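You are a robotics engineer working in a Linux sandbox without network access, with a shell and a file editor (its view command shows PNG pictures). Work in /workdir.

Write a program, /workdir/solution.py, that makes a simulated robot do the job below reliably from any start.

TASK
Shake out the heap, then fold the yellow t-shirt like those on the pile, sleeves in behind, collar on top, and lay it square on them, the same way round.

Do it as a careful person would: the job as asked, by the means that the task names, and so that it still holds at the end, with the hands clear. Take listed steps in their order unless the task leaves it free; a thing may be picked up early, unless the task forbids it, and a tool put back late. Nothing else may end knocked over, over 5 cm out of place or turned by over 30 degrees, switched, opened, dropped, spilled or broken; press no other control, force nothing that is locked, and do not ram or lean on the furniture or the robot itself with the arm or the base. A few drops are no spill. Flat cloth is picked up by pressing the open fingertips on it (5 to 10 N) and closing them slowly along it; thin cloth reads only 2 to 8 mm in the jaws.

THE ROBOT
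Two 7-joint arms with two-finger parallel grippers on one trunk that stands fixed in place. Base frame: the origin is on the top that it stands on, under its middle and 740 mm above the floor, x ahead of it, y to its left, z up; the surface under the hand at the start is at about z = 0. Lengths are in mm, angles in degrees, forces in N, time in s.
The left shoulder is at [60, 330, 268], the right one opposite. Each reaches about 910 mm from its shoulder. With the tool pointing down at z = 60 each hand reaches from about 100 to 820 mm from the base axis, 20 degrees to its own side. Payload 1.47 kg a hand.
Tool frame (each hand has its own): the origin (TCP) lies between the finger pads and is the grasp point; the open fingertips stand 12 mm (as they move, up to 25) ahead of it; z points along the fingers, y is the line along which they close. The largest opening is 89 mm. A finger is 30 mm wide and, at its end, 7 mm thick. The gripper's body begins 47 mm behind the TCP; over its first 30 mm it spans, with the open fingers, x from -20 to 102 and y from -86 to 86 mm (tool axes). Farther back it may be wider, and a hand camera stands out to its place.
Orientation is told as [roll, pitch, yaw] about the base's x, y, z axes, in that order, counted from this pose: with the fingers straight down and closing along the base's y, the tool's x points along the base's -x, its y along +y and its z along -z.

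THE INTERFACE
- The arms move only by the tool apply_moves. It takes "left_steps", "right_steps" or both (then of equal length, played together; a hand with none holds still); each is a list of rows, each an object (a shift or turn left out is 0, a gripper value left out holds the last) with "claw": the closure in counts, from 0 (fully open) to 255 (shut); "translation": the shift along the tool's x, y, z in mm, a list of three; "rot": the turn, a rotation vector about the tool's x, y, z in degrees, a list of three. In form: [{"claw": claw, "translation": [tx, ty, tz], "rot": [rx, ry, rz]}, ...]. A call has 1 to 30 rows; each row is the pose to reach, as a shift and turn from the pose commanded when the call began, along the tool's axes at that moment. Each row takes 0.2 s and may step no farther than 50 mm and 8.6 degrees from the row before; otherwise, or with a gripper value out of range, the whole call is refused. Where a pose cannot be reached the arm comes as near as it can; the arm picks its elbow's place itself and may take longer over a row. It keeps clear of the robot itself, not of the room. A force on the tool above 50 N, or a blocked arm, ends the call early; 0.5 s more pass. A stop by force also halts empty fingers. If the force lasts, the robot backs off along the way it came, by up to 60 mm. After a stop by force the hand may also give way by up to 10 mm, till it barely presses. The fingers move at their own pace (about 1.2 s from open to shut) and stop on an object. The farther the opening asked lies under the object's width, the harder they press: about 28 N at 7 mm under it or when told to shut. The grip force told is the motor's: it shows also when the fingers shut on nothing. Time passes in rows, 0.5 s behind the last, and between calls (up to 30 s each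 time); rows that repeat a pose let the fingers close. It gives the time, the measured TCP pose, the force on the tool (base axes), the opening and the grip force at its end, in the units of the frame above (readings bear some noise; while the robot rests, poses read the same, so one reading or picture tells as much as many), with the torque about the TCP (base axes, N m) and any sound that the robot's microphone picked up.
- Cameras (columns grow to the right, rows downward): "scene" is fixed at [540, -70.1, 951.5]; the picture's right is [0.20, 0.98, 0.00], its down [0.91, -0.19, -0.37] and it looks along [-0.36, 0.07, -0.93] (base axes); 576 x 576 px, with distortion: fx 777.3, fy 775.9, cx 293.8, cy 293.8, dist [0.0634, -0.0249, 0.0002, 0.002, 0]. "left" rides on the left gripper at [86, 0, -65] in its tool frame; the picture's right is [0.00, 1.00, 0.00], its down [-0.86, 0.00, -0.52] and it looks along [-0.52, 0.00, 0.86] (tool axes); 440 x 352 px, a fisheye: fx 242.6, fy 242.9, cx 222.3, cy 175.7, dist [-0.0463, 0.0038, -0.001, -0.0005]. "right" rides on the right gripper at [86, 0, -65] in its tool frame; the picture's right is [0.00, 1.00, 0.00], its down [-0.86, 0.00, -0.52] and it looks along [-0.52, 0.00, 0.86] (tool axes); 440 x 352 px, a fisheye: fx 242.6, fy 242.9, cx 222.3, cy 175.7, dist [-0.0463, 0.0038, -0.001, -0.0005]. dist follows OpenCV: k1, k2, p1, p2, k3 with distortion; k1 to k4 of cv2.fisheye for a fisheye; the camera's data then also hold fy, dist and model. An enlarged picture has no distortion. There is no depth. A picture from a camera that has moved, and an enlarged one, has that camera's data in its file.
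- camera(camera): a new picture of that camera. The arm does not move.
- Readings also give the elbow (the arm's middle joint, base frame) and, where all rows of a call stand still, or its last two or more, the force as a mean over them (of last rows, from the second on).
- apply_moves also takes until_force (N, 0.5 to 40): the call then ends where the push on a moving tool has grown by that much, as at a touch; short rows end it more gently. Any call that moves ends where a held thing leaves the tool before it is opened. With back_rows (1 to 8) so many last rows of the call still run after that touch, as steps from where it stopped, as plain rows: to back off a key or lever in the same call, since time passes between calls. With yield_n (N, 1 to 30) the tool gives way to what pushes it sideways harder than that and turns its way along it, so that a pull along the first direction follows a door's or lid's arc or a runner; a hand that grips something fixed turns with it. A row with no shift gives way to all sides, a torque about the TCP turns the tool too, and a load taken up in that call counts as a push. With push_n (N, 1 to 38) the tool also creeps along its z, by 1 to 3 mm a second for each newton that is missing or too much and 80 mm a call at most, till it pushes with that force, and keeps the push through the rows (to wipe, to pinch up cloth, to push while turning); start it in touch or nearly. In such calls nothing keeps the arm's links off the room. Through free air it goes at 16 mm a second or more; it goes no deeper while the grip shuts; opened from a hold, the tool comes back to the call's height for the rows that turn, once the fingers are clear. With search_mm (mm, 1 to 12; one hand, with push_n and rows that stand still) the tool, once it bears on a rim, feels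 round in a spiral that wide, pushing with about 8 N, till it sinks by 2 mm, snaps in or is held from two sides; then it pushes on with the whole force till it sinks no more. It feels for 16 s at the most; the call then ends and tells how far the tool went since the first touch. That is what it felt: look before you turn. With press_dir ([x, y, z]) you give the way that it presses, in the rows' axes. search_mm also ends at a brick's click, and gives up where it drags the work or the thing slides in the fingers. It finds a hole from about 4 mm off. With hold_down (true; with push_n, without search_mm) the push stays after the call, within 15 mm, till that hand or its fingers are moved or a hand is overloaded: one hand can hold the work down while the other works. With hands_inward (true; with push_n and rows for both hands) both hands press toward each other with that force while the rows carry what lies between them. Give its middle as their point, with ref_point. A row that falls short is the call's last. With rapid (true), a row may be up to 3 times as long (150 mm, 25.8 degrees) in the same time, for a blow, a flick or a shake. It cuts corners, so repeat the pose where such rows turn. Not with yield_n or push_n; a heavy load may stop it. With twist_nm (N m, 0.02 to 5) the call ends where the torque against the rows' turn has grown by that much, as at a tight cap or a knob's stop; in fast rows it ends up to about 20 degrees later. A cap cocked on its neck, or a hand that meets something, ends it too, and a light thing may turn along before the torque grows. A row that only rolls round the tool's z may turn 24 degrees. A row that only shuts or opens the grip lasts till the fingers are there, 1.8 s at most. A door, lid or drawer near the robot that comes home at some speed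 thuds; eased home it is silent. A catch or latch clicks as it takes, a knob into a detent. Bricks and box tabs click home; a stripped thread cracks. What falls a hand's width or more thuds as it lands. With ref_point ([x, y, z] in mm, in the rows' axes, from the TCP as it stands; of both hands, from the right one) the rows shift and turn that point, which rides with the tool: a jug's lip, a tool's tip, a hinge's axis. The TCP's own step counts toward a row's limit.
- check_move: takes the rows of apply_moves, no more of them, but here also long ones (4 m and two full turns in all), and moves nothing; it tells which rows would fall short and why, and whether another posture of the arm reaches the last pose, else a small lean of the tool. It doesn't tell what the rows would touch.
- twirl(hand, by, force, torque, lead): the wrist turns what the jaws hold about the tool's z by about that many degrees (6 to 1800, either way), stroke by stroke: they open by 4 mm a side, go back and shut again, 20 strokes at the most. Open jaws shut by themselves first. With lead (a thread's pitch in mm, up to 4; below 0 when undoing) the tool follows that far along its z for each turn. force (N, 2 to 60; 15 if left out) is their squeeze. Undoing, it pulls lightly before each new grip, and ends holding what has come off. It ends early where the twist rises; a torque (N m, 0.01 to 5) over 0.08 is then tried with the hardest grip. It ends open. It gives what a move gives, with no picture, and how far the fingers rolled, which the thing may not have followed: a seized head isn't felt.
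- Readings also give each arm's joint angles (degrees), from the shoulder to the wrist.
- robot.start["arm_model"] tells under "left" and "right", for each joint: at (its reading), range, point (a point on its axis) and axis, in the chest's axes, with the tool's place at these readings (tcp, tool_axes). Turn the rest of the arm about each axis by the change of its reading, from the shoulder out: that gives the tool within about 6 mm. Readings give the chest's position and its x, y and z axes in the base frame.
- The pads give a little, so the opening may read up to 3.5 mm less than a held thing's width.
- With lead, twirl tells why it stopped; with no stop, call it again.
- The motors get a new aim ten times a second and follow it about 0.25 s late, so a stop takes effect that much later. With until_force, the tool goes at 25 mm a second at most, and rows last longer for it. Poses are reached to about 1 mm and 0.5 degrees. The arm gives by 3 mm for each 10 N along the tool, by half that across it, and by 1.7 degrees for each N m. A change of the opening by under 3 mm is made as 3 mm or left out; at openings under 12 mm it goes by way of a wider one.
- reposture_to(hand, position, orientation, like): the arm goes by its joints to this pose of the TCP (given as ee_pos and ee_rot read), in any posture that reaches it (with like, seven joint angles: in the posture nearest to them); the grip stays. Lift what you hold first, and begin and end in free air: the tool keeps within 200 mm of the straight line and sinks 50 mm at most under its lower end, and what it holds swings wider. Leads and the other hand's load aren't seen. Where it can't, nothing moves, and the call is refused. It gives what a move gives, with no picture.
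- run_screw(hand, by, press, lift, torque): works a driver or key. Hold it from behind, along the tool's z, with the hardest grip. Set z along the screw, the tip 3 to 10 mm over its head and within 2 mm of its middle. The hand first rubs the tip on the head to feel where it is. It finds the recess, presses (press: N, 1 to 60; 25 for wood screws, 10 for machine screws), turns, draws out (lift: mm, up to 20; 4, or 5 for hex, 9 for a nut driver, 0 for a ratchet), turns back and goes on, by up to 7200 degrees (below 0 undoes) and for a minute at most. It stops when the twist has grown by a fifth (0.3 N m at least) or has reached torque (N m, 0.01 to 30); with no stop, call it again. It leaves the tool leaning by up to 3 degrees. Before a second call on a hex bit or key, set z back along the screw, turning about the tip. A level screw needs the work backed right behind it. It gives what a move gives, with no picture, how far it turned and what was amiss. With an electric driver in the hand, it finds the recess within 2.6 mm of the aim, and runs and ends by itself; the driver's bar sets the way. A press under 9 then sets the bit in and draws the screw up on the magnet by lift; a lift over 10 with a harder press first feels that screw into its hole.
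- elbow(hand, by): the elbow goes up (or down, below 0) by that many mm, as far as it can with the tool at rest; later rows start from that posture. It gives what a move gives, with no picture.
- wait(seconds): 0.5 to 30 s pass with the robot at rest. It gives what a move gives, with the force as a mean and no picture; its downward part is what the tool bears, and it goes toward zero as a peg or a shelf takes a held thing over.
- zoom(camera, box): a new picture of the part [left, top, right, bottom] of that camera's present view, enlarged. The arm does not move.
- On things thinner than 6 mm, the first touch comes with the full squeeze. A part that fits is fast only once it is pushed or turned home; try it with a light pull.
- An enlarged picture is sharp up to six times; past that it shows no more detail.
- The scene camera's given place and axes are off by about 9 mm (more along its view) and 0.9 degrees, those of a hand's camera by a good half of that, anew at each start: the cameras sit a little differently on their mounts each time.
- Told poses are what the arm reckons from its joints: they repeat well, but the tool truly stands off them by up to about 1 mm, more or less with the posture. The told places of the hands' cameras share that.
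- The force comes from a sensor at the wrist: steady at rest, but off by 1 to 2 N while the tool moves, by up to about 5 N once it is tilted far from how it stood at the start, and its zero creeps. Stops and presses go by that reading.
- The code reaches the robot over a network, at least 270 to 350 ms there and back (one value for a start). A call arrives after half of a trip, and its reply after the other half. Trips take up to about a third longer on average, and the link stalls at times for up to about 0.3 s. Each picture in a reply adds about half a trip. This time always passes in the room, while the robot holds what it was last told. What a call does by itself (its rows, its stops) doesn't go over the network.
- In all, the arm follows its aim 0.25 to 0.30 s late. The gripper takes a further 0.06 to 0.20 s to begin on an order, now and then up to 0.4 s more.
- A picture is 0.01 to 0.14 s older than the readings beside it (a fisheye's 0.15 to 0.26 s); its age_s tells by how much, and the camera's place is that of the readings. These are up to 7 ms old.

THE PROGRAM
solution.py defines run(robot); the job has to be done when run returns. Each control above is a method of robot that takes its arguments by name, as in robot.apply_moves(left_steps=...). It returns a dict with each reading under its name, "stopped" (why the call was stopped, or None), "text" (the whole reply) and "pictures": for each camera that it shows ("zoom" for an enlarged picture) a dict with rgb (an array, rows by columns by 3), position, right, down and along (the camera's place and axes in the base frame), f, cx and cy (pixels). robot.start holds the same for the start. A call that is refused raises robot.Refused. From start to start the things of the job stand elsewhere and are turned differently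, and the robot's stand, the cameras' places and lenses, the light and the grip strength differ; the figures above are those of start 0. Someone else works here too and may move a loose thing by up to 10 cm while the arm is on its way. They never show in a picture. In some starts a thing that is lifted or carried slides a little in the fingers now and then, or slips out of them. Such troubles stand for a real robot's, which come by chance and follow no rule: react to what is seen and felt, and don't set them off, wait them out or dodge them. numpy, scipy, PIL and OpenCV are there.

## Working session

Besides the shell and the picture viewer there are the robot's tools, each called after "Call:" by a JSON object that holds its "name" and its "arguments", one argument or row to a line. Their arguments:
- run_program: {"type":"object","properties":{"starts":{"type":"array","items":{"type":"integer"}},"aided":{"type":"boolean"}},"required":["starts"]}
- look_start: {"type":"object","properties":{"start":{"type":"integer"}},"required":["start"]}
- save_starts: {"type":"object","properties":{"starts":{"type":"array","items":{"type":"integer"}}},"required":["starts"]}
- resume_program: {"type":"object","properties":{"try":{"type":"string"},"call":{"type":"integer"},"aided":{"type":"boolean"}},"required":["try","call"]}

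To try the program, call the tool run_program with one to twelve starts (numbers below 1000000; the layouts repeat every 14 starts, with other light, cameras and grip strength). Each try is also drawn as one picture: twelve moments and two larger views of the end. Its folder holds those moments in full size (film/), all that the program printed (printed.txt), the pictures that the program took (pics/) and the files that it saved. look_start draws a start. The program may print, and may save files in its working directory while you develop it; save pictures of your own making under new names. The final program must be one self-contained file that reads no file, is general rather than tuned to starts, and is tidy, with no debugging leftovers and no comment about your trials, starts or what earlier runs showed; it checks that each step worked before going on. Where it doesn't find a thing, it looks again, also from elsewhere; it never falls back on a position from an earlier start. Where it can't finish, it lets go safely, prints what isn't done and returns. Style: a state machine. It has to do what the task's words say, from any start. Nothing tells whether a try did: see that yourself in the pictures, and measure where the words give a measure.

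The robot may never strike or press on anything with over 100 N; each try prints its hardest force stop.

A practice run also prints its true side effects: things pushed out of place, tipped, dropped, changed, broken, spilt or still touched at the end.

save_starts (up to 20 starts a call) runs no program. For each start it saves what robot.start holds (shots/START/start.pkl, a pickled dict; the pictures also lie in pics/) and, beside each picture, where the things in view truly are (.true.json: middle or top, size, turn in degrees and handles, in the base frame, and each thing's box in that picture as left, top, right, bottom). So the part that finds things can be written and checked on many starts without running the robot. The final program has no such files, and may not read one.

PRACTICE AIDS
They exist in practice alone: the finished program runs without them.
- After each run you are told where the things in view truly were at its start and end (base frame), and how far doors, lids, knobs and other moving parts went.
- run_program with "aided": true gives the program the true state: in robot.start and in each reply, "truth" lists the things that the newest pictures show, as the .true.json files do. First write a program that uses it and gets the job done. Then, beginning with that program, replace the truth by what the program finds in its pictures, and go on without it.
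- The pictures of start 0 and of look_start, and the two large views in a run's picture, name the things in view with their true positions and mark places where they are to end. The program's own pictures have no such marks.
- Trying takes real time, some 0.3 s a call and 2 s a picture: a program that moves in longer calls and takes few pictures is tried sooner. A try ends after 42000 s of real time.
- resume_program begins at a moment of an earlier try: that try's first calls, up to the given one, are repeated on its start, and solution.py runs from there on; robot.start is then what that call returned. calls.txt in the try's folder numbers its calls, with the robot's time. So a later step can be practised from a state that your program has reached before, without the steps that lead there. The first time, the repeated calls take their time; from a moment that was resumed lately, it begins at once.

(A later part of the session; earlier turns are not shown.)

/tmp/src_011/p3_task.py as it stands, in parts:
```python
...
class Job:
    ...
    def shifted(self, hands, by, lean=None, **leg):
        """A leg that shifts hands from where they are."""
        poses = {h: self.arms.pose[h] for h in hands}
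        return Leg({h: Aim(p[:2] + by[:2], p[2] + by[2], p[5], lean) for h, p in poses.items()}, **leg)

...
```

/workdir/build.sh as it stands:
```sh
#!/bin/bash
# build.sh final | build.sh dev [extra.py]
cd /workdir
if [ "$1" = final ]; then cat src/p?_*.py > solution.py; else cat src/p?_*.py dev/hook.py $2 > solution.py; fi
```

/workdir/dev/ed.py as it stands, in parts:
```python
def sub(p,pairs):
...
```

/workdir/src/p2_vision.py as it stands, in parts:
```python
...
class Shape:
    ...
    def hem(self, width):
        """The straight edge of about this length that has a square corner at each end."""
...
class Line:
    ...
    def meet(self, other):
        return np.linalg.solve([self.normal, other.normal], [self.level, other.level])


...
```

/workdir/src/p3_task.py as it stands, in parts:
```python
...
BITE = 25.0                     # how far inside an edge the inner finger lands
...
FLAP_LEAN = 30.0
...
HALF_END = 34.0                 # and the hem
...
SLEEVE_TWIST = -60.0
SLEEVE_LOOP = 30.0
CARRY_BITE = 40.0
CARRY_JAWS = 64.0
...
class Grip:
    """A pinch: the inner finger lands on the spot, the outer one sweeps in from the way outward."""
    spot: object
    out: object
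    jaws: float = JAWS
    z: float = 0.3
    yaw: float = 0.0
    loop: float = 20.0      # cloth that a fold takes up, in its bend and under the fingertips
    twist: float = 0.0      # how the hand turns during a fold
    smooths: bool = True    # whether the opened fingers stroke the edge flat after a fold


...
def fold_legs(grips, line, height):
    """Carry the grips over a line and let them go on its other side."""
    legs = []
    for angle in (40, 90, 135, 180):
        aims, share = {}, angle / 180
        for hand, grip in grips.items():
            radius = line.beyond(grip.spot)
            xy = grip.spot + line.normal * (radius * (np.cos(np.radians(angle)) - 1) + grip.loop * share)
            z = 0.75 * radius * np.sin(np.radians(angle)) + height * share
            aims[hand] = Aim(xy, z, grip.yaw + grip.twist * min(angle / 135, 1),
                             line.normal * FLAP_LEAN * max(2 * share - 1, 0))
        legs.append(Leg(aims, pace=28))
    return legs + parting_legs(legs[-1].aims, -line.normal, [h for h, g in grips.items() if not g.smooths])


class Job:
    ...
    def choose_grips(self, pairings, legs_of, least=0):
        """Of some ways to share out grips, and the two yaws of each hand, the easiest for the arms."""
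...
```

```bash
cd /workdir && sed -n 330,641p src/p3_task.py
```

```text
            table = far_edge([View(picture, arms.frame, 0) for _, picture in shots])
            if table is not None:
                arms.set_room(*table, None)
                if any(self.note_pile(View(picture, arms.frame, PILE_TOP)) for _, picture in shots[::-1]):
                    break
                arms.set_room(0.0, None, None)
        else:
            self.undone = "the table's edge or the pile was not found"
            return None
        angle, self.edge = table
        self.lay_out(angle)

        x, y = self.edge - 150, self.middle
        for hand, aim in (("left", Aim((x, y + 90), 330, 250, (0, 15))),
                          ("left", Aim((x, y + 40), 260, 110, (0, -12))),
                          ("right", Aim((x, y - 30), 380, 250, (5, 14))),
                          ("right", Aim((x, y - 30), 300, 160, (12, -4)))):
            self.travel({hand: aim, OTHER[hand]: self.aside(OTHER[hand])})
            shots.append((hand, self.picture(hand)))
        self.errors = mount_errors(shots, arms.frame, self.edge)
        angle, self.edge = far_edge([View(remounted(picture, self.errors[hand]), np.eye(3), 0)
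                                     for hand, picture in shots]) or table
        self.lay_out(angle)
        self.note_pile(self.look_at_pile())
        self.lay_out(angle)
        self.undone = "the shirt is not shaken out and folded"
        return self.assess

    def assess(self):
        """Look at the shirt and take the next step that its shape allows."""
        self.stand_back()
        self.view = self.see("left")
        shirt = self.shirt = self.view.shirt()
        if shirt is None:
            self.undone = "the yellow shirt was not found"
            return None
        if self.stage == HEAPED:
            return self.spread
        if self.stage == FOLDED and shirt.size.max() < self.length + 40 and shirt.fill > 0.8:
            return self.carry
        if np.ptp(shirt.points[:, 1]) > 1.7 * self.length:
            if self.stage >= SIDES_FOLDED:
                lay = self.lay = Crosswise(shirt, self.width, sides_folded=True)
                if (max(lay.near.rough, lay.far.rough, lay.beyond) < 15 and lay.hem.rough < 20
                        and np.abs(np.subtract(lay.widths, self.width)).max() < 24):
                    return self.fold_in_half
            lay = self.lay = Crosswise(shirt, self.width)
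            if lay.far.rough < 10 and lay.hem.rough < 12 and lay.hem_skew < 13 and 30 < lay.beyond < 115:
                self.learn_drag()
                neat = lay.near.rough < 13 and lay.taper < 5 and abs(lay.collar - self.width / 2) < 16
                face_down = self.view.print_area(shirt) < 150
                return self.fold_far_side if self.stage >= ONE_SIDE_FOLDED and neat and face_down else self.turn_over
        return self.take_edge if shirt.free_edges() or shirt.hem(2 * self.half_shirt) else self.spread

    def learn_drag(self):
        """Note how much nearer than meant the last lay has brought each end of the shirt."""
        meant = self.fold_line + self.width / 2 + self.half_shirt
        for hand in HANDS if self.turned_over else ():
            seam = self.lay.far.meet(Line(np.array([0, 1.0]), self.middle + SIDE[hand] * 175))[0]
            self.drag_errors[hand] = float(np.clip(self.drag_errors[hand] + 0.7 * (meant - seam), -40, 40))
        self.turned_over = False

    def let_go(self):
        """Put down what the hands still hold, on the table, and open them."""
        arms = self.arms
        holding = [hand for hand in HANDS if self.holds(hand)]
        empty = [hand for hand in HANDS if hand not in holding and arms.pose[hand][2] < 130]
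        self.turned_over = False
        if empty:
            self.release(empty)
        if any(arms.pose[h][2] > 170 for h in holding):
            self.stage = HEAPED
            if len(holding) == 1:
                self.travel({OTHER[holding[0]]: self.aside(OTHER[holding[0]])})
            spots = {h: self.middle + SIDE[h] * 110 * (len(holding) - 1) for h in holding}
            arms.move([Leg({h: Aim((x, spots[h]), z, arms.pose[h][5]) for h in holding})
                       for x, z in ((self.edge - 40, HANG), (self.edge - 130, HANG), (self.edge - 260, 80))])
        if holding:
            self.release(holding)
        return self.assess

    def spread(self):
        """Draw the heap out by one tip, and take the other end too."""
        arms, x = self.arms, self.edge - 170

        def trail_legs(grips):
            (hand, grip), = grips.items()
            over = (grip.spot + self.shirt.centre) / 2
            stops = [(grip.spot, grip.z + 130), (over, grip.z + 270), ((x, self.middle - SIDE[hand] * 60), 520),
                     ((x, self.middle - SIDE[hand] * 80), 400), ((x, self.middle + SIDE[hand] * 230), 120)]
            return [Leg({hand: Aim(xy, z, grip.yaw)}) for xy, z in stops]

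        tips = [t for t in self.shirt.tips() if t.xy[0] < self.edge + 5]
        tips.sort(key=lambda t: sum(np.linalg.norm(t.xy - old) < 30 for old in self.tried_tips))
        for tip, hand in itertools.product(tips, HANDS):
            other = OTHER[hand]
            self.travel({other: self.aside(other, tip.xy)})
            first = self.choose_grips([{hand: self.tip_grip(tip)}], trail_legs)
            if first:
                self.tried_tips.append(tip.xy)
                break
        else:
            raise Setback("no tip of the shirt is within reach")
        self.pinch(first)
        self.stage = HEAPED
        arms.move(trail_legs(first))
        self.check_hold(first)

        self.travel({other: self.lookout(-SIDE[hand] * 130, 400)}, {other: 89})
        trail = self.see(other).shirt()
        if trail is None:
            raise Setback("the shirt's loose end is not in view")

        def lift_legs(grips):
            yaws = {hand: first[hand].yaw, other: grips[other].yaw}
            return [Leg({other: Aim(grips[other].spot, 120, yaws[other])}), self.pair(self.edge - 60, HANG, 280, yaws)]

        second = self.choose_grips(
            [{other: self.tip_grip(trail.end((0, -SIDE[hand])))}],
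            lambda grips: lift_legs(grips) + self.lay_legs(440, {hand: first[hand].yaw, other: grips[other].yaw}), -5)
        self.pinch(second)
        arms.move(lift_legs(second))
        self.by_hem = False
        return self.shake_out

    def take_edge(self):
        """Lift the shirt by the corners of its hem or, while that is hidden, of another edge."""
        hem = self.shirt.hem(2 * self.half_shirt)
        for edge in ([hem] if hem else []) + self.shirt.free_edges()[:3]:
            if edge is hem:
                along = leftward(hem.out)
                ends = [Grip(tip.xy - BITE * way - 19 * hem.out, way)
                        for tip, way in ((hem.left, along), (hem.right, -along))]
            else:
                ends = [self.tip_grip(edge.left), self.tip_grip(edge.right)]

            def legs_of(grips):
                yaws, legs = turned_yaws(grips, (0, 1)), self.lift_legs(grips, HANG)
                if edge is not hem:
                    return legs + self.lay_legs(440, yaws)
                legs += self.hem_lay_legs(hem.span - 2 * BITE, yaws)
                return legs + [Leg({"right": replace(legs[-1].aims["right"], yaw=yaws["right"] + HEM_TURN)})]

            ends.sort(key=lambda grip: -grip.spot[1])
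            pairings = [ends, ends[::-1]] if abs(edge.out[1]) > 0.85 else [ends]
            grips = self.choose_grips([dict(zip(HANDS, pairing)) for pairing in pairings], legs_of)
            if grips:
                self.pinch(grips)
                self.arms.move(self.lift_legs(grips, HANG))
                self.by_hem = edge is hem
                return self.shake_out
        return self.spread

    def shake_out(self):
        """Stretch the hanging shirt, shake it and lay it down."""
        span = self.stretch(HANG, 620)
        self.shake(HANG, span)
        by_hem = self.by_hem and abs(span - 2 * (self.half_shirt - BITE)) < 45
        self.arms.move((self.hem_lay_legs if by_hem else self.lay_legs)(span, self.yaws()))
        self.stage = LAID
        self.release(["left"] if by_hem else HANDS)
        return self.take_sleeve if by_hem else self.assess

    def take_sleeve(self):
        """While the right hand holds the hem's corner, the left one takes the sleeve on that side."""
        corner, hem_yaw = self.arms.pose["right"][:2], self.yaws()["right"]

        def yaws_of(grips):
            return {"left": grips["left"].yaw + 90, "right": hem_yaw + HEM_TURN}

        def turn_legs(grips):
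            yaws = yaws_of(grips)
            return [Leg({"left": Aim(grips["left"].spot, 130, yaws["left"] - 90)}),
                    Leg({"left": Aim((self.edge - 30, self.middle + 30), 330, yaws["left"] - 45),
                         "right": Aim((max(self.edge - 230, 240), self.middle - 190), 310, yaws["right"])}),
                    self.pair(self.edge - 60, SIDE_HANG, 330, yaws, rise=self.sleeve_lead)]

        misses = 0
        for room in ((0, 0), (-45, 0), (-80, -20), (-100, -60), (-40, -110), (20, -145)):
            if any(room):
                leg = Leg({"right": Aim(corner + room, 140 + 0.5 * min(room[0], 0), hem_yaw)})
                if self.arms.plan([leg]).worst < 0:
                    continue
                self.arms.move([leg])
            self.check_hold(["right"])
            self.travel({"left": self.lookout(60)}, {"left": 89})
            top = self.see("left").shirt()
            neck = top and top.far_neck()
            if neck is None:
                raise Setback("the collar is not seen")
            seam = Line(-leftward(neck.up), self.half_shirt - neck.xy @ leftward(neck.up))
            sleeve = self.sleeve_grip(top, seam, SLEEVE_OUT - 12 * misses)
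            self.sleeve_lead = BITE + seam.beyond(sleeve.spot)
            grips = self.choose_grips([{"left": sleeve}], lambda grips: turn_legs(grips)
                                      + self.side_lay_legs(360, yaws_of(grips), self.sleeve_lead))
            if grips:
                self.arms.move(pinch_legs(grips))
                if self.holds("left"):
                    self.arms.move(turn_legs(grips))
                    return self.lay_and_fold_near_side
                self.release(["left"])
                misses += 1
        raise Setback("the sleeve cannot be pinched")

    def turn_over(self):
        """Take the shirt by its far side, to lay it down again with the other face up."""
        ends = self.far_side_grips(SLEEVE_OUT)
        lead = self.sleeve_lead = BITE + self.lay.far.beyond(ends["left"].spot)

        def yaws_of(grips):
            return {h: g.yaw - bearing(self.lay.out) for h, g in grips.items()}

        def lift_legs(grips):
            return [Leg({h: Aim(g.spot, 120, g.yaw) for h, g in grips.items()}),
                    self.pair(self.edge - 60, SIDE_HANG, 330, yaws_of(grips), rise=lead)]

        grips = self.choose_grips([ends], lambda g: lift_legs(g) + self.side_lay_legs(360, yaws_of(g), lead))
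        self.pinch(grips)
        self.arms.move(lift_legs(grips))
        self.turned_over = True
        return self.lay_and_fold_near_side

    def lay_and_fold_near_side(self):
        """Draw the shirt that hangs by its side onto the table, and fold that side back over it."""
        span = self.stretch(SIDE_HANG, 460, self.sleeve_lead)
        self.shake(SIDE_HANG, span, self.sleeve_lead)
        ways = (self.side_lay_legs(span, self.yaws(), self.sleeve_lead, x) for x in range(90, 171, 20))
        self.arms.move(self.arms.first_clear(ways, 10))
        self.stage = ONE_SIDE_FOLDED
        return self.assess

    def fold_far_side(self):
        """Fold the far side and its sleeve onto the back, so that the collar lies in the middle."""
        lay = self.lay
        width = np.clip(2 * lay.collar, self.width - 6, self.width + 8)
        line = Line(-lay.near.normal, width - lay.near.level)
        grips = self.choose_grips([self.far_side_grips(CUFF_OUT)], lambda grips: fold_legs(grips, line, FLAP_END))
        self.pinch(grips)
        self.arms.move(fold_legs(grips, line, FLAP_END))
        self.stage = SIDES_FOLDED
        return self.assess

    def fold_in_half(self):
        """Fold the hem up onto the shoulders."""
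        lay = self.lay
        line = Line(-lay.axis, max(lay.length / 2 + 6, self.length) - lay.top)
        near, far = (Grip(lay.hem.shifted(-BITE).meet(side.shifted(-26)), -lay.axis, z=1)
                     for side in (lay.near, lay.far))
        grips = self.choose_grips([{"left": far, "right": near}, {"left": near, "right": far}],
                                  lambda grips: fold_legs(grips, line, HALF_END), -2)
        self.pinch(grips)
        self.arms.move(fold_legs(grips, line, HALF_END))
        self.stage = FOLDED
        return self.assess

    def carry(self):
        """Lift the folded shirt by the ends of its fold and drape it on the pile, collar first."""
        self.undone = "the folded shirt is not on the pile"
        self.note_pile(self.look_at_pile())
        self.stand_back()
        packet = self.see("left").shirt() or self.shirt
        way = heading(nearest(packet.angle, 90, 90))
        fold, sides, length = packet.fold(way)
        ends = {h: Grip(fold.shifted(-CARRY_BITE).meet(side.shifted(-26)), fold.normal, CARRY_JAWS, CARRY_PRESS)
                for h, side in zip(HANDS, sides)}
        for short in range(20, 160, 15):
            grips = self.choose_grips([ends], lambda grips: sum(self.carry_legs(grips, length, short), []), 2)
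            if grips:
                break
        self.pinch(grips)
        bring, drape = self.carry_legs(grips, length, short)
        self.arms.move(bring)
        self.check_hold(HANDS)
        self.arms.move(drape, rapid=True)
        return self.inspect

    def carry_legs(self, grips, length, short):
        """The legs that bring the hanging packet over the pile, and those that drape it there.

        The hands stop some way short of the pile's collar edge; a swing sends the collar on to it.
        """
        left, right = (grips[h].spot for h in HANDS)
        forward, span = -self.collar_way, np.linalg.norm(left - right)
        turn = angle_between(left - right, leftward(forward))
        hang = length - CARRY_BITE
        high, swing = PILE_TOP + hang + 38, min(SWING[0] * short + SWING[1], 180)
        start = self.pile.centre + forward * (short - length / 2)

        def abreast(centre, z, share=1.0, lean=0, **leg):
            across = heading(bearing(left - right) + share * turn) * span / 2
            return Leg({h: Aim(centre + SIDE[h] * across, z, g.yaw + share * turn, -forward * lean)
                        for h, g in grips.items()}, **leg)

        origin, wait = (left + right) / 2, start + forward * swing
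        via = np.array([max(origin[0], wait[0]) + 30, origin[1]])
        bring = [abreast(origin, grips["left"].z + 90, 0, pace=25), abreast(via, high, 0, pace=30)]
        bring += [abreast(via + share * 0.6 * (wait - via) * [0, 1], high, share, pace=30) for share in (1 / 3, 2 / 3, 1)]
        bring += [abreast(wait, high, pace=25, rest=6)]
        drape = [abreast(start + forward * out, z, pace=148) for out, z in (
            (swing / 2, high), (0, high), (0, high - 30), (12, high - 170), (30, PILE_TOP + 65))]
        drape += [abreast(start + forward * (hang - short - 12), PILE_TOP + 55, lean=15, pace=22),
                  abreast(start + forward * (hang - short), PILE_TOP + 16, lean=FLAP_LEAN, pace=15)]
        return bring, drape + parting_legs(drape[-1].aims, forward)

    def inspect(self):
        self.look_at_pile(PILE_TOP + 15)
        self.undone = None
        return None


def run(robot):
    Job(robot).run()
```

```bash
cd /workdir && cat dev/hook.py dev/x14.py dev/part.py dev/m.sh dev/sum.py dev/ed.py
```

```text
# ---- dev hook ----
import os as _os,sys as _sys,pickle as _pk,time as _time,traceback as _tb
np.set_printoptions(precision=1,suppress=True,linewidth=220)
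class Spy:
    def __init__(s,r): s._r=r; s.start=r.start; s.Refused=r.Refused; s.n=0; s.t0=_time.time(); s.k=0; s.job=None; s.state=''; s.truth=None
    def _log(s,name,o):
        s.n+=1
        if o.get('truth'): s.truth=o['truth']
        if 'left_ee_pos' in o and name not in('zoom','camera'):
            f=lambda h:f"{h[0]} {np.round(o[h+'_ee_pos']).astype(int).tolist()} F{np.round(o[h+'_contact_force']).astype(int).tolist()} o{o[h+'_opening']}"
            print(f"   #{s.n} t={o['time_s']} [{_time.time()-s.t0:.0f}] {name[:5]} {f('left')} {f('right')}",(o['stopped'] or '')[:110],'SHORT '+o['text'][:300] if 'short' in o.get('text','') else '')
        return o
    def __getattr__(s,name):
        return lambda **k: s._log(name,getattr(s._r,name)(**k))
    def apply_moves(s,**k):
        o=s._log('apply_moves',s._r.apply_moves(**k))
        if s.state in SNAP and getattr(s._r,'mock',0) is not True and any(s.job.arms.jaws[h]<36 for h in HANDS):
            q=s._log('camera',s._r.camera(camera='scene')); cv2.imwrite(f'snap{s.n:03d}_{s.state[:10]}.jpg',q['pictures']['scene']['rgb'][...,::-1])
        return o
    def zoom(s,**k):
        o=s._log('zoom',s._r.zoom(**k)); j=s.job
        if j.edge is not None and j.errors['left'].any():
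            s.k+=1; h=k['camera']; name=f"v{s.k:02d}_{s.state}"
            T={x['name']:x for x in s.truth or []}
            _pk.dump(dict(pic=remounted(o['pictures']['zoom'],j.errors[h]),frame=j.arms.frame,edge=j.edge,truth=T,call=s.n,pose=dict(j.arms.pose),mem=mem(j),state=s.state),open(name+'.pkl','wb'))
            y=T.get('yellow t-shirt'); print(f'   #{s.n} pic',name,y and (np.int_(y['own_corners']).tolist(),y['neck'],y['lies_open'],y['top_z']))
        return o
def mem(j):
    return dict(errors=j.errors,edge=j.edge,middle=j.middle,fold_line=j.fold_line,angle=-bearing(j.arms.frame[:2,0]),pile=j.pile.pixels,collar_way=j.collar_way,width=j.width,length=j.length,stage=j.stage,start={k:j.robot.start[k] for k in('arm_model','chest position')})
def _wrap(name):
    f=getattr(Job,name)
    def g(self):
        self.robot.state=name; print('==',name)
        if name in STOP_AT: self.undone='dev stop'; return None
        r=f(self)
        if name=='survey' and r: print('   edge',round(self.edge),'mid',round(self.middle),'pile',self.pile.centre,round(self.width),round(self.length),self.collar_way,self.errors)
        if name=='assess' and self.shirt is not None:
            s=self.shirt; print('   shape',self.stage,int(s.area),s.centre,s.size,'fill %.2f'%s.fill,'print',int(self.view.print_area(s)),[round(float(t.cover),2) for t in s.tips()][:4])
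            if self.stage in(2,3):
              try: l=Crosswise(s,self.width,self.stage==3); print('   cross w %.0f %.0f len %.0f hemskew %.1f taper %.1f rough %.0f/%.0f/%.0f beyond %.0f ang %.1f near %.0f collar %.0f'%(*l.widths,l.length,l.hem_skew,l.taper,l.near.rough,l.far.rough,l.hem.rough,l.beyond,bearing(l.out),-l.near.level,l.collar),'line',round(self.fold_line),'errs',[round(x) for x in self.drag_errors.values()])
              except Exception as e: print(e)
        if self.arms.reading['time_s']>TIME_LIMIT and name=='assess' and self.stage<STAGE_FREE: self.undone='dev time limit'; return None
        return r
    g.__name__=name; setattr(Job,name,g)
STOP_AT=(); TIME_LIMIT=330; STAGE_FREE=3; VARIANTS={}; SPLIT=(); SNAP=(); RESUME=None
for _n in [n for n in('survey','assess','let_go','spread','take_edge','shake_out','take_sleeve','turn_over','lay_and_fold_near_side','fold_far_side','fold_in_half','carry','inspect','nudge','relay','search','push_pile','return_pile','tuck') if hasattr(Job,n)]: _wrap(_n)
_move=Arms.move; _plan=Arms.plan; _stretch=Job.stretch; _cl=Job.carry_legs
def _pl(self,*a): self.last=_plan(self,*a); return self.last
def _st(self,*a):
    r=_stretch(self,*a); print('   span %.0f'%r); return r
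def _c(self,g,l,short): self._short=short; return _cl(self,g,l,short)
def why(A,p):
    b={h:A.arm[h].balls(p.joints[h][None]) for h in HANDS}; out=[]
    def near(x,rx,y,ry):
        D=np.linalg.norm(x[:,None]-y,axis=2)-rx[:,None]-ry; i,j=np.unravel_index(D.argmin(),D.shape); return D.min(),i,j
    P=np.r_[BALL_RADII[6:13]+12,BALL_RADII[13:]]; d,i,j=near(b['left'][0][6:],P,b['right'][0][6:],P); out.append((d,i+6,j+6,'padded'))
    out.append((*near(b['left'][0],BALL_RADII,b['right'][0],BALL_RADII),'between'))
    for h in HANDS:
        x=b[h][0]; q=p.joints[h]; a=A.arm[h]; d,i,j=near(x[4:],BALL_RADII[4:],A.mast,MAST_BALLS[:,3]); out.append((d,i+4,j,h+' mast'))
        d,i,j=near(x[10:],BALL_RADII[10:],x[:4],BALL_RADII[:4]); out.append((d,i+10,j,h+' own'))
        if A.edge: w=x[4:,0]-BALL_RADII[4:]-(A.edge-WALL); out.append((w.min(),w.argmin()+4,0,h+' wall'))
        out.append((A.room_gap(b[h])[0]+.1,0,0,h+' room')); sl=np.minimum(q-a.limits[:,0],a.limits[:,1]-q); out.append((4*sl.min(),sl.argmin()+1,int(q[sl.argmin()]),h+' joint'))
        out.append((30-5*np.linalg.norm(a.chain(q[None])[2][0]-p.poses[h][:3]),0,0,h+' miss'))
    d,i,j,n=min(out); return '%s %.0f (%d,%d) leg %d L%s R%s'%(n,d,i,j,len(p.stations),p.poses['left'].round().astype(int).tolist(),p.poses['right'].round().astype(int).tolist())
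_best=Arms.best
def _b(self,options,legs_of,least=0):
    r=_best(self,options,legs_of,least)
    if r is None:
        ps=sorted((self.plan(legs_of(o),least) for o in options),key=lambda p:(-len(p.stations),-p.worst))
        for p in ps[:2]: print('   ?? best',why(self,p))
    return r
Arms.best=_b
def _mv(self,legs,**k):
    globals()['MOST_ROWS']=8 if self.robot.state in SPLIT and not k and any(self.jaws[h]==0 for h in HANDS) else 30
    if k.get('rapid') and self.robot.state=='carry': print('   short',self.robot.job._short)
    try: return _move(self,legs,**k)
    except Setback as e:
        p=self.last; print('   !! move',e,why(self,p),'of',len(legs),self.pose,[self.joints(h) for h in HANDS]); raise
    finally:
        p=self.last
        if p.safe and 'until_force' not in k:
            e=[np.linalg.norm(self.arm[h].chain(p.joints[h][None])[0][0,3]-self.arm[h].chain(self.joints(h)[None])[0][0,3]) for h in HANDS]
            print('      plan worst %.0f now %.0f elbow err %.0f %.0f'%(p.worst,self.clearance(),*e),'lean',self.pose['left'][3:].round(),self.pose['right'][3:].round())
_fc=Arms.first_clear
def _f(self,ways,least):
    r=_fc(self,ways,least); a=r[3].aims; print('   drag end L',np.round(a['left'].xy),'R',np.round(a['right'].xy),'z %.0f'%a['left'].z,'lead %.0f'%self.robot.job.sleeve_lead); return r
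Arms.first_clear=_f
_fl=fold_legs
_pinch=Job.pinch
def _pi(self,g):
    if g: print('   grips',{h[0]:(x.spot.round().tolist(),round(x.yaw)) for h,x in g.items()},'u %.0f'%self.lay.far.beyond(g['left'].spot) if self.robot.state=='fold_far_side' else '')
    return _pinch(self,g)
Job.pinch=_pi
Arms.move=_mv; Arms.plan=_pl; Job.stretch=_st; Job.carry_legs=_c
def run(robot):
    real=getattr(robot,'mock',0) is not True
    if real:
        _sys.stdout=open('log.txt','w',buffering=1)
        S=int(_os.getcwd().split('start')[-1].split('_')[0])
        globals().update(VARIANTS.get(S,{})); print('start',S,VARIANTS.get(S))
    spy=Spy(robot)
    if RESUME:
        d=_pk.load(open(RESUME,'rb')); m=d['mem']; spy.start={**m['start'],**robot.start}; j=spy.job=Job(spy)
        for k in('errors','edge','middle','fold_line','collar_way','width','length','stage'): setattr(j,k,m[k])
        j.pile=Shape(m['pile'][:,None]); j.arms.set_room(m['angle'],j.edge,j.pile); j.survey=getattr(j,d['state'])
    else: spy.job=Job(spy)
    if not real: robot.spy=spy
    try: spy.job.run()
    except Exception: _tb.print_exc(file=_sys.stdout)
TIME_LIMIT=270; SNAP=('carry',)
VARIANTS={
 112:dict(), #0
 113:dict(STRETCH=35.), #1
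 114:dict(AXIAL=False), #2
 115:dict(FLAP_END=12.,HALF_END=20.,FLAP_LEAN=42.), #3
 116:dict(STRETCH=35.,SWING=(1.3,90)), #4
 118:dict(), #6
 119:dict(), #7
 120:dict(HALF_END=55.), #8
 122:dict(SWING=(1.,20),HALF_END=55.,FLAP_END=32.), #10
 123:dict(STRETCH=15.), #11
 124:dict(CARRY_BITE=40.,CARRY_JAWS=64.), #12
 125:dict(AXIAL=False,CARRY_BITE=20.), #13
}
"python3 dev/part.py LAYOUT : mock job after survey, for interactive reach checks"
import sys,io,contextlib
_a=sys.argv; sys.argv=['x']; _n=__name__; __name__='m'; exec(open('/workdir/dev/mock.py').read()); __name__=_n; sys.argv=_a
os.makedirs('/tmp/mock',exist_ok=True); os.chdir('/tmp/mock')
def job(S):
    m=Mock(S); spy=Spy(m); j=spy.job=Job(spy); m.spy=spy
    with contextlib.redirect_stdout(io.StringIO()): j.survey(); j.stand_back()
    return j,m
def options(j,pairings,legs_of,least=-30):
    for grips in pairings:
        for yaws in itertools.product(*[j.arms.yaws(h,g.spot,g.out) for h,g in grips.items()]):
            o={h:replace(g,yaw=y) for (h,g),y in zip(grips.items(),yaws)}; L=pinch_legs(o)+legs_of(o); p=j.arms.plan(L,least)
            print('  ',[round(y) for y in yaws],'worst %.0f cost %.0f'%(p.worst,p.cost),'ok' if p.safe else why(j.arms,p),len(L))
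#!/bin/bash
# dev/m.sh A B : two lists of layouts in parallel
cd /workdir; (python3 dev/mock.py $1 $3 $4 >/tmp/ma & python3 dev/mock.py $2 $3 $4 >/tmp/mb; wait); cat /tmp/ma /tmp/mb | grep -v '^  '
for i in $(echo $1,$2 | tr , ' '); do echo L$i; grep -E '\?\?|!!|Error|^[a-z_]+:' /tmp/mock/log$i.txt | cut -c1-150 | awk '!s[$0]++' | head -${H:-6}; done
import glob,re,sys
for d in sorted(glob.glob('/workdir/runs/%s_*'%sys.argv[1])):
    L=open(d+'/log.txt').read().split('\n'); seq=[]
    for l in L:
        if l.startswith('==') and 'assess' not in l: seq.append(l[3:10])
        m=re.search(r'pic v(\d+)_',l)
        if m and m.group(1)!='01': seq.append(m.group(1))
        if l.startswith('   span'): seq.append('s'+l[8:])
        if l.startswith('   short'): seq.append('short'+l[9:])
        m=re.match(r'[a-z_]+: (.*)',l)
        if m: seq.append('<'+m.group(1)[:48]+'>')
        if 'Error' in l: seq.append(l)
    print(d.split('start')[-1],' '.join(seq[1:]))
def sub(p,pairs):
    p='/workdir/src/'+p if p[0]=='p' else p
    s=open(p).read()
    for a,b in pairs:
        if isinstance(a,tuple):
            i=s.index(a[0]); assert s.count(a[0])==1,(s.count(a[0]),a[0]); j=s.index(a[1],i) if a[1] else len(s); s=s[:i]+b+s[j:]
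        else:
            assert s.count(a)==1,(s.count(a),a)
            s=s.replace(a,b)
    open(p,'w').write(s)
```

```bash
cd /workdir && python3 - <<'E'
import sys; sys.path.insert(0,'dev')
from ed import sub
sub('p3_task.py',[("fold_legs(grips, line, HALF_END), -2)","fold_legs(grips, line, HALF_END), -6)")])
E
./build.sh dev && time H=4 N=20 dev/m.sh 0,7 8,11
```

```text
0 cpu 54 sim 220 survey spread shake_out take_edge shake_out take_slee lay_and_f fold_far_ fold_in_h let_go take_edge shake_out take_edge shake_out let_go | Not done: the shirt is not shaken out and folded.
7 cpu 118 sim 229 survey spread shake_out take_edge shake_out take_slee lay_and_f fold_far_ fold_in_h carry let_go take_edge shake_out let_go | Not done: the folded shirt is not on the pile.
8 cpu 94 sim 211 survey spread shake_out take_edge shake_out take_slee lay_and_f fold_far_ fold_in_h carry short 140 inspect | The shirt lies folded on the pile.
11 cpu 85 sim 205 survey spread shake_out take_edge shake_out take_slee lay_and_f fold_far_ fold_in_h carry short 125 inspect | The shirt lies folded on the pile.
L0
   ?? best between -14 (20,17) leg 0 L[276, -256, 193, -24, -24, 112] R[190, -282, 140, -16, 0, 180]
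   ?? best between -9 (21,17) leg 0 L[276, -256, 193, -8, -32, 247] R[190, -282, 140, -16, 0, 180]
   ?? best padded 7 (20,11) leg 0 L[256, -206, 275, -8, -32, 135] R[145, -282, 118, -24, 0, 180]
   ?? best between -29 (21,18) leg 0 L[297, -305, 110, 0, -32, 269] R[145, -282, 118, -24, 0, 180]
L7
   ?? best between 1 (16,3) leg 17 L[59, -507, 253, -8, -36, 98] R[81, -660, 253, -8, -24, 98]
   ?? best between -7 (21,2) leg 14 L[216, -325, 283, 18, -34, -82] R[237, -478, 283, 0, 8, 98]
   ?? best between -30 (12,2) leg 18 L[86, -503, 113, -31, -35, 98] R[108, -656, 113, 8, 16, 98]
   ?? best between -2 (21,2) leg 14 L[227, -321, 283, 27, -18, -82] R[249, -475, 283, 0, 8, 98]
L8
   ?? best between -6 (20,1) leg 0 L[165, -309, 110, -9, -39, 78] R[424, -637, 330, 0, 0, 180]
   ?? best between -6 (21,1) leg 0 L[165, -309, 110, -9, -39, 258] R[424, -637, 330, 0, 0, 180]
   ?? best between -20 (12,2) leg 18 L[109, -504, 113, -29, -36, 89] R[105, -661, 113, 16, 16, 89]
   ?? best left joint -20 (7,-179) leg 13 L[268, -244, 283, 32, -8, -91] R[265, -401, 283, 4, 1, 89]
L11
   ?? best between -17 (12,2) leg 18 L[119, -504, 113, -29, -36, 94] R[130, -659, 113, 32, 8, 94]
   ?? best between -9 (18,3) leg 15 L[145, -502, 283, 12, -52, -86] R[156, -657, 283, -8, -24, 274]
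   ?? best between -4 (12,2) leg 18 L[134, -503, 113, -28, -36, 94] R[145, -658, 113, 32, 8, 94]
   ?? best between -27 (12,2) leg 16 L[122, -504, 283, 11, -60, -86] R[133, -659, 283, -16, -24, 274]
real	2m59.060s
user	5m45.755s
sys	0m1.536s
```

```bash
cd /workdir && grep -vE '^\s+(#|plan)' /tmp/mock/log0.txt | cut -c1-190 | sed -n 1,70p; cat dev/mock.py
```

```text
== survey
   edge 404 mid -167 pile [ 143.2 -528.3] 211 237 [-1.  -0.1] {'left': array([ 0. ,  0. , -0. ,  0.1, -0.1, -0.2]), 'right': array([-0. ,  0. , -0. ,  0.3,  0.1, -0.1])}
== assess
   shape 0 26150 [ 276.  -293.2] [163.9 209.9] fill 0.76 print 0 [0.25, 0.27, 0.31, 0.42]
== spread
   grips {'l': ([185.0, -284.0], 78)} 
   grips {'r': ([217.0, -346.0], 173)} 
== shake_out
   span 432
== assess
   shape 1 117489 [ 157.2 -132.2] [449.5 329.7] fill 0.79 print 0 [0.2, 0.2, 0.27, 0.27]
== take_edge
   grips {'l': ([329.0, -15.0], 168), 'r': ([266.0, -309.0], 168)} 
== shake_out
   span 310
== take_sleeve
   ?? best between -14 (20,17) leg 0 L[276, -256, 193, -24, -24, 112] R[190, -282, 140, -16, 0, 180]
   ?? best between -9 (21,17) leg 0 L[276, -256, 193, -8, -32, 247] R[190, -282, 140, -16, 0, 180]
   ?? best padded 7 (20,11) leg 0 L[256, -206, 275, -8, -32, 135] R[145, -282, 118, -24, 0, 180]
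   ?? best between -29 (21,18) leg 0 L[297, -305, 110, 0, -32, 269] R[145, -282, 118, -24, 0, 180]
   ?? best between 7 (20,18) leg 0 L[297, -305, 110, -1, -56, 89] R[110, -302, 100, -24, 0, 180]
   ?? best between -10 (21,18) leg 0 L[297, -305, 110, 0, -32, 269] R[110, -302, 100, -24, 0, 180]
== lay_and_fold_near_side
   span 363
   drag end L [90. 15.] R [ 115. -348.] z 143 lead 25
== assess
   shape 2 131715 [ 269.2 -129.2] [472.5 361.5] fill 0.77 print 0 [0.27, 0.27, 0.27, 0.34]
   cross w 277 280 len 472 hemskew 0.5 taper 0.4 rough 0/2/1 beyond 82 ang -0.4 near 88 collar 104 line 87 errs [0, 0]
== fold_far_side
   grips {'l': ([397.0, -1.0], 0), 'r': ([341.0, -346.0], 90)} u 29
== assess
   shape 3 94668 [ 192.7 -129.2] [208.5 472.5] fill 0.96 print 0 [0.27, 0.27, 0.33, 0.33]
   cross w 206 209 len 472 hemskew 0.1 taper 0.4 rough 1/1/1 beyond 1 ang 0.1 near 89 collar 105 line 87 errs [0, 0]
== fold_in_half
   ?? best between -26 (1,17) leg 14 L[116, 76, 50, 25, -24, 0] R[269, 76, 50, 8, 2, 180]
   ?? best right joint -58 (7,189) leg 11 L[269, -5, 134, -8, 4, 0] R[116, -5, 134, 8, 17, 0]
fold_in_half: the cloth is out of reach
== let_go
== assess
   shape 3 26151 [ 276.1 -293.1] [163.8 210. ] fill 0.76 print 0 [0.25, 0.27, 0.31, 0.42]
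   cross w 204 147 len 186 hemskew 13.0 taper 27.2 rough 25/7/15 beyond 3 ang 11.9 near 182 collar inf line 87 errs [0, 0]
== take_edge
   ?? best padded -8 (13,11) leg 5 L[252, -202, 0, 4, 1, 18] R[352, -323, 0, 0, 0, 249]
   ?? best padded -8 (13,11) leg 5 L[252, -202, 0, 4, 1, 198] R[352, -323, 0, 0, 0, 249]
   grips {'l': ([185.0, -284.0], 258), 'r': ([346.0, -321.0], 249)} 
== shake_out
   span 311
== assess
   shape 1 117489 [ 157.2 -132.2] [449.5 329.7] fill 0.79 print 0 [0.2, 0.2, 0.27, 0.27]
== take_edge
   grips {'l': ([329.0, -15.0], -12), 'r': ([266.0, -309.0], 168)} 
== shake_out
   span 310
== let_go
Not done: the shirt is not shaken out and folded.
"kinematic mock with scripted cloth outlines, to catch bugs and check reach"
import pickle,sys,os,time
src=open(os.environ.get('SRC','/workdir/solution.py')).read(); exec(src)
LAY={0:(45,403,(143,-528),185,(265,-276)),1:(0,503,(256,-484),177,(369,-226)),3:(0,503,(281,-333),179,(359,-59)),4:(0,503,(285,-330),186,(360,-55)),6:(0,503,(264,-434),176,(313,-166)),7:(0,453,(172,-569),188,(311,-318)),8:(0,453,(198,-584),179,(269,-308)),10:(0,503,(296,-334),179,(344,-24)),11:(0,453,(216,-575),184,(303,-295)),12:(0,503,(320,-339),172,(386,-54))}
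HALF=np.array([(0,177),(290,177),(295,215),(360,260),(438,138),(462,78),(478,58),(458,25),(458,0)],float); SHIRT=np.vstack([HALF,HALF[::-1]*[1,-1]])
HEAP=np.array([(118,-62),(80,30),(10,95),(-22,104),(-60,50),(-80,20),(-119,0),(-100,-30),(-50,-70),(30,-95),(70,-80)],float)
class Mock:
    mock=True
    class Refused(Exception): pass
    def __init__(s,S,flip=False):
        s.start=pickle.load(open(f'/workdir/shots/{S}/start.pkl','rb')); s.L=LAY[S]; s.A=Arms(s); s.j={h:s.A.joints(h) for h in HANDS}; s.t=0; s.o={h:88. for h in HANDS}; s.done=[]; s.flip=flip
        s.B=Arms(s); w=heading(s.L[3]); s.B.set_room(s.L[0],s.L[1],Shape(np.round(to_pixels([np.array(s.L[2])+a*w+b*leftward(w) for a,b in((114,101),(114,-101),(-114,-101),(-114,101))])).astype(np.int32)[:,None])); s.low=(99,'');s.lean={}
    def read(s,stopped=None):
        r={'time_s':round(s.t,1),'stopped':stopped}
        for h in HANDS:
            _,_,tip,R=s.A.arm[h].chain(s.j[h][None]); r[h+'_ee_pos']=tip[0]-25*R[0][:,2]; r[h+'_ee_rot']=Rotation.from_matrix(R[0]@TOOL_DOWN).as_euler('xyz',degrees=True)
            r[h+'_joint angles']=s.j[h]; r[h+'_opening']=max(s.o[h],3.); r[h+'_contact_force']=[0,0,0]
        return r
    def watch(s):
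        b={h:s.B.arm[h].balls(s.j[h][None]) for h in HANDS}; st=s.spy.state
        g=[gaps(b['left'],BALL_RADII,b['right'],BALL_RADII)[0,0]]+[s.B.room_gap(b[h])[0] for h in HANDS]
        ln=[np.degrees(np.arccos(-s.A.arm[h].chain(s.j[h][None])[3][0][2,2].clip(-1,1))) for h in HANDS]
        e=s.lean.setdefault(st,[99,99,99,0,0]); s.lean[st]=[min(a,int(x)) for a,x in zip(e,g)]+[max(a,int(x)) for a,x in zip(e[3:],ln)]
    def apply_moves(s,rapid=False,until_force=None,**k):
        base={h:s.A.arm[h].chain(s.j[h][None])[2:] for h in HANDS}; n=len(next(iter(k.values()))); assert n<=30; prev={h:(np.zeros(3),np.zeros(3)) for h in HANDS}
        for i in range(n):
            for key,rows in k.items():
                h=key[:-6]; row=rows[i]; R0=base[h][1][0]; t=np.array(row['translation']); rv=np.array(row['rot'])
                da=np.degrees((Rotation.from_rotvec(prev[h][1],degrees=True).inv()*Rotation.from_rotvec(rv,degrees=True)).magnitude())
                if np.linalg.norm(t-prev[h][0])>50*(3 if rapid else 1) or da>8.6*(3 if rapid else 1): raise s.Refused(f'row too long {np.linalg.norm(t-prev[h][0])} {da}')
                prev[h]=(t,rv); R=R0@Rotation.from_rotvec(rv,degrees=True).as_matrix(); tip=base[h][0][0]-25*R0[:,2]+R0@t+25*R[:,2]
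                for it in range(4):
                    P,ax,p,Rc=s.A.arm[h].chain(s.j[h][None]); e=np.r_[(tip-p[0])/300,Rotation.from_matrix(R@Rc[0].T).as_rotvec()]
                    J=np.c_[np.cross(ax[0],p[0]-P[0])/300,ax[0]].T; s.j[h]=s.j[h]+np.degrees(np.linalg.pinv(J,1e-3)@e)*(.5 if it==0 else 1)
                    lim=np.array(s.start['arm_model'][h]['range']); s.j[h]=np.clip(s.j[h],lim[:,0],lim[:,1])
                if 'claw' in row: s.o[h]=88.8*(1-row['claw']/255)
            s.t+=.2; s.watch()
            if until_force and abs(np.diff([(s.B.arm[h].chain(s.j[h][None])[2])[0,1] for h in HANDS]))>{'spread':450,'take_edge':328}.get(s.prev,380): s.t+=.85; return s.read('touch')
        s.t+=.85; return s.read()
    def reposture_to(s,hand,position,orientation,like):
        a=s.j[hand].copy()
        for f in np.linspace(0,1,10): s.j[hand]=a+f*(np.array(like)-a); s.watch()
        s.t+=3; return s.read()
    def zoom(s,camera,box):
        ang,E,pc,pw,hc=s.L; j=s.spy.job; st=s.spy.state; im=np.zeros((1400,1700,3),np.uint8); im[:]=(35,60,35)
        def poly(P,c): cv2.fillPoly(im,[np.round(np.c_[800-np.array(P)[:,1],900-np.array(P)[:,0]]).astype(np.int32)],c)
        rect=lambda a,b,c,d:[(a,c),(b,c),(b,d),(a,d)]
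        poly(rect(E-700,E,-900,800),(90,125,150)); poly(rect(E-480,E-30,pc[1]+415,pc[1]+990),(65,100,70))
        for k in range(9): poly(rect(E-455+50*k,E-453+50*k,pc[1]+440,pc[1]+965),(110,140,110)); poly(rect(E-455,E-55,pc[1]+440+50*k,pc[1]+442+50*k),(110,140,110))
        C=j.middle or 0; x0=j.fold_line or 0; Y=(170,125,35); last=[x for x in s.done if x not in('assess','survey','let_go')]
        if st!='assess' and st not in s.done[-1:]: pass
        prev=s.prev if st=='assess' else None
        if st=='spread': sg=1 if j.arms.jaws['left']==0 else -1; poly([(E-170,C+240*sg),(E-110,C-100*sg),(E-190,C-220*sg),(E-240,C-100*sg)],Y)
        elif st=='take_sleeve': poly(np.clip(SHIRT,[200,-999],999)+[E-462-49,C+np.clip(40-C,0,40)],Y)
        elif prev=='shake_out': poly((np.array([(0,177),(0,-177),(-260,-177),(-300,-230),(-330,-170),(-330,170),(-300,230),(-260,177)])@Rotation.from_euler('z',12,degrees=True).as_matrix()[:2,:2])+[E-85,C],Y)
        elif prev=='lay_and_fold_near_side':
            poly(np.clip(SHIRT[:,::-1],[-105,-999],999)+[x0+105,C-200],Y)
            if s.flip: poly(rect(x0+80,x0+125,C+80,C+125),(150,50,40)); s.flip=False
        elif prev=='fold_far_side': poly(np.clip(SHIRT[:,::-1],[-105,-999],[105,999])+[x0+105,C-200],Y)
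        elif prev=='fold_in_half': poly(rect(x0,x0+210,C+30,C+275),Y)
        elif st in('assess','survey'): poly(HEAP+hc,Y)
        _,_,tip,R=s.B.arm[camera].chain(s.j[camera][None]); R=R[0]; pos=tip[0]+R@[86,0,-90]; ax=np.array([R@[0,1,0],R@[-.856,0,-.517],R@[-.517,0,.856]])
        K=np.array([[197.5,0,225],[0,197.5,291],[0,0,1]]); Hm=lambda z:K@ax@np.c_[[0,-1,0],[-1,0,0],np.array([900,800,z])-pos]
        out=cv2.warpPerspective(im,Hm(0),(440,440)); im[:]=0; w=heading(pw); poly([np.array(pc)+a*w+b*leftward(w) for a,b in rect(-114,114,-101,101)],(130,50,40)); poly([np.array(pc)+a*w+b*leftward(w) for a,b in rect(60,64,-40,40)],(80,30,25))
        top=cv2.warpPerspective(im,Hm(40),(440,440)); out=np.where(top[...,:1]>60,top,out); F=s.B.frame; s.t+=.5
        return {**s.read(),'pictures':{'zoom':dict(rgb=out,position=F.T@pos,right=F.T@ax[0],down=F.T@ax[1],along=F.T@ax[2],f=197.5,cx=225,cy=291)}}
    prev=None
if __name__=='__main__':
    os.makedirs('/tmp/mock',exist_ok=True); os.chdir('/tmp/mock')
    for kv in sys.argv[2:]: k,v=kv.split('='); globals()[k]=eval(v)
    for S in sys.argv[1].split(','):
        m=Mock(int(S.rstrip('f')),S.endswith('f')); t=time.time(); out=sys.stdout; sys.stdout=open(f'/tmp/mock/log{S}.txt','w')
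        Spy.__setattr__=lambda s,k,v:(setattr(m,'prev',s.__dict__.get('state')) if k=='state' else None,object.__setattr__(s,k,v))[0]
        MOST_STEPS=int(os.environ.get('N',20)); run(m); sys.stdout.close(); sys.stdout=out; L=open(f'/tmp/mock/log{S}.txt').read().split('\n')
        print(S,f'cpu {time.time()-t:.0f} sim {m.t:.0f}',' '.join(l[3:12] for l in L if (l.startswith('==') or 'short' in l) and 'assess' not in l),'|',L[-2][:150]); print('    ',{k[:8]:v for k,v in m.lean.items()})
```

```bash
cd /workdir && python3 - <<'E'
import sys; sys.path.insert(0,'dev')
from ed import sub
sub('p3_task.py',[("""    twist: float = 0.0      # how the hand turns during a fold
""","""    twist: float = 0.0      # how the hand turns during a fold
    lean: float = FLAP_LEAN     # and how it leans at the end
"""),
("line.normal * FLAP_LEAN * max(2 * share - 1, 0))","line.normal * grip.lean * max(2 * share - 1, 0))"),
("""        near, far = (Grip(lay.hem.shifted(-BITE).meet(side.shifted(-26)), -lay.axis, z=1)
                     for side in (lay.near, lay.far))
        grips = self.choose_grips([{"left": far, "right": near}, {"left": near, "right": far}],
                                  lambda grips: fold_legs(grips, line, HALF_END), -6)
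""","""        for lean, least in ((FLAP_LEAN, 0), (0, -6)):
            near, far = (Grip(lay.hem.shifted(-BITE).meet(side.shifted(-26)), -lay.axis, z=1, lean=lean)
                         for side in (lay.near, lay.far))
            grips = self.choose_grips([{"left": far, "right": near}, {"left": near, "right": far}],
                                      lambda grips: fold_legs(grips, line, HALF_END), least)
            if grips:
                break
""")])
E
./build.sh dev && time H=14 N=17 dev/m.sh 0 4
```

```text
0 cpu 44 sim 225 survey spread shake_out take_edge shake_out take_slee lay_and_f fold_far_ fold_in_h carry short 20 inspect | The shirt lies folded on the pile.
4 cpu 40 sim 204 survey spread shake_out take_edge shake_out take_slee lay_and_f fold_far_ fold_in_h carry short 20 inspect | The shirt lies folded on the pile.
L0
   ?? best between -14 (20,17) leg 0 L[276, -256, 193, -24, -24, 112] R[190, -282, 140, -16, 0, 180]
   ?? best between -9 (21,17) leg 0 L[276, -256, 193, -8, -32, 247] R[190, -282, 140, -16, 0, 180]
   ?? best padded 7 (20,11) leg 0 L[256, -206, 275, -8, -32, 135] R[145, -282, 118, -24, 0, 180]
   ?? best between -29 (21,18) leg 0 L[297, -305, 110, 0, -32, 269] R[145, -282, 118, -24, 0, 180]
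   ?? best between 7 (20,18) leg 0 L[297, -305, 110, -1, -56, 89] R[110, -302, 100, -24, 0, 180]
   ?? best between -10 (21,18) leg 0 L[297, -305, 110, 0, -32, 269] R[110, -302, 100, -24, 0, 180]
   ?? best right joint -58 (7,189) leg 11 L[269, -5, 134, -8, 4, 0] R[116, -5, 134, 8, 17, 0]
   ?? best right joint -62 (7,190) leg 11 L[269, -5, 134, 0, 4, 180] R[116, -5, 134, 8, 17, 0]
L4
real	0m44.301s
user	1m23.399s
sys	0m0.865s
```

```bash
cd /workdir && cat > dev/x15.py <<'E'
TIME_LIMIT=300; SNAP=('carry',)
VARIANTS={
 126:dict(), #0
 127:dict(SLEEVE_TWIST=0.,SLEEVE_LOOP=45.), #1
 128:dict(SLEEVE_TWIST=-90.), #2
 129:dict(), #3
 130:dict(SLEEVE_TWIST=0.,SLEEVE_LOOP=30.,CARRY_BITE=25.,CARRY_JAWS=42.), #4
 132:dict(), #6
 133:dict(SLEEVE_TWIST=-90.), #7
 134:dict(), #8
 135:dict(SLEEVE_TWIST=-30.), #9
 136:dict(SLEEVE_TWIST=-90.,CARRY_BITE=25.,CARRY_JAWS=42.), #10
 137:dict(SLEEVE_TWIST=0.,SLEEVE_LOOP=45.), #11
 138:dict(), #12
}
E
./build.sh dev dev/x15.py && cp -r src /tmp/src_015
```

```text
(no output)
```

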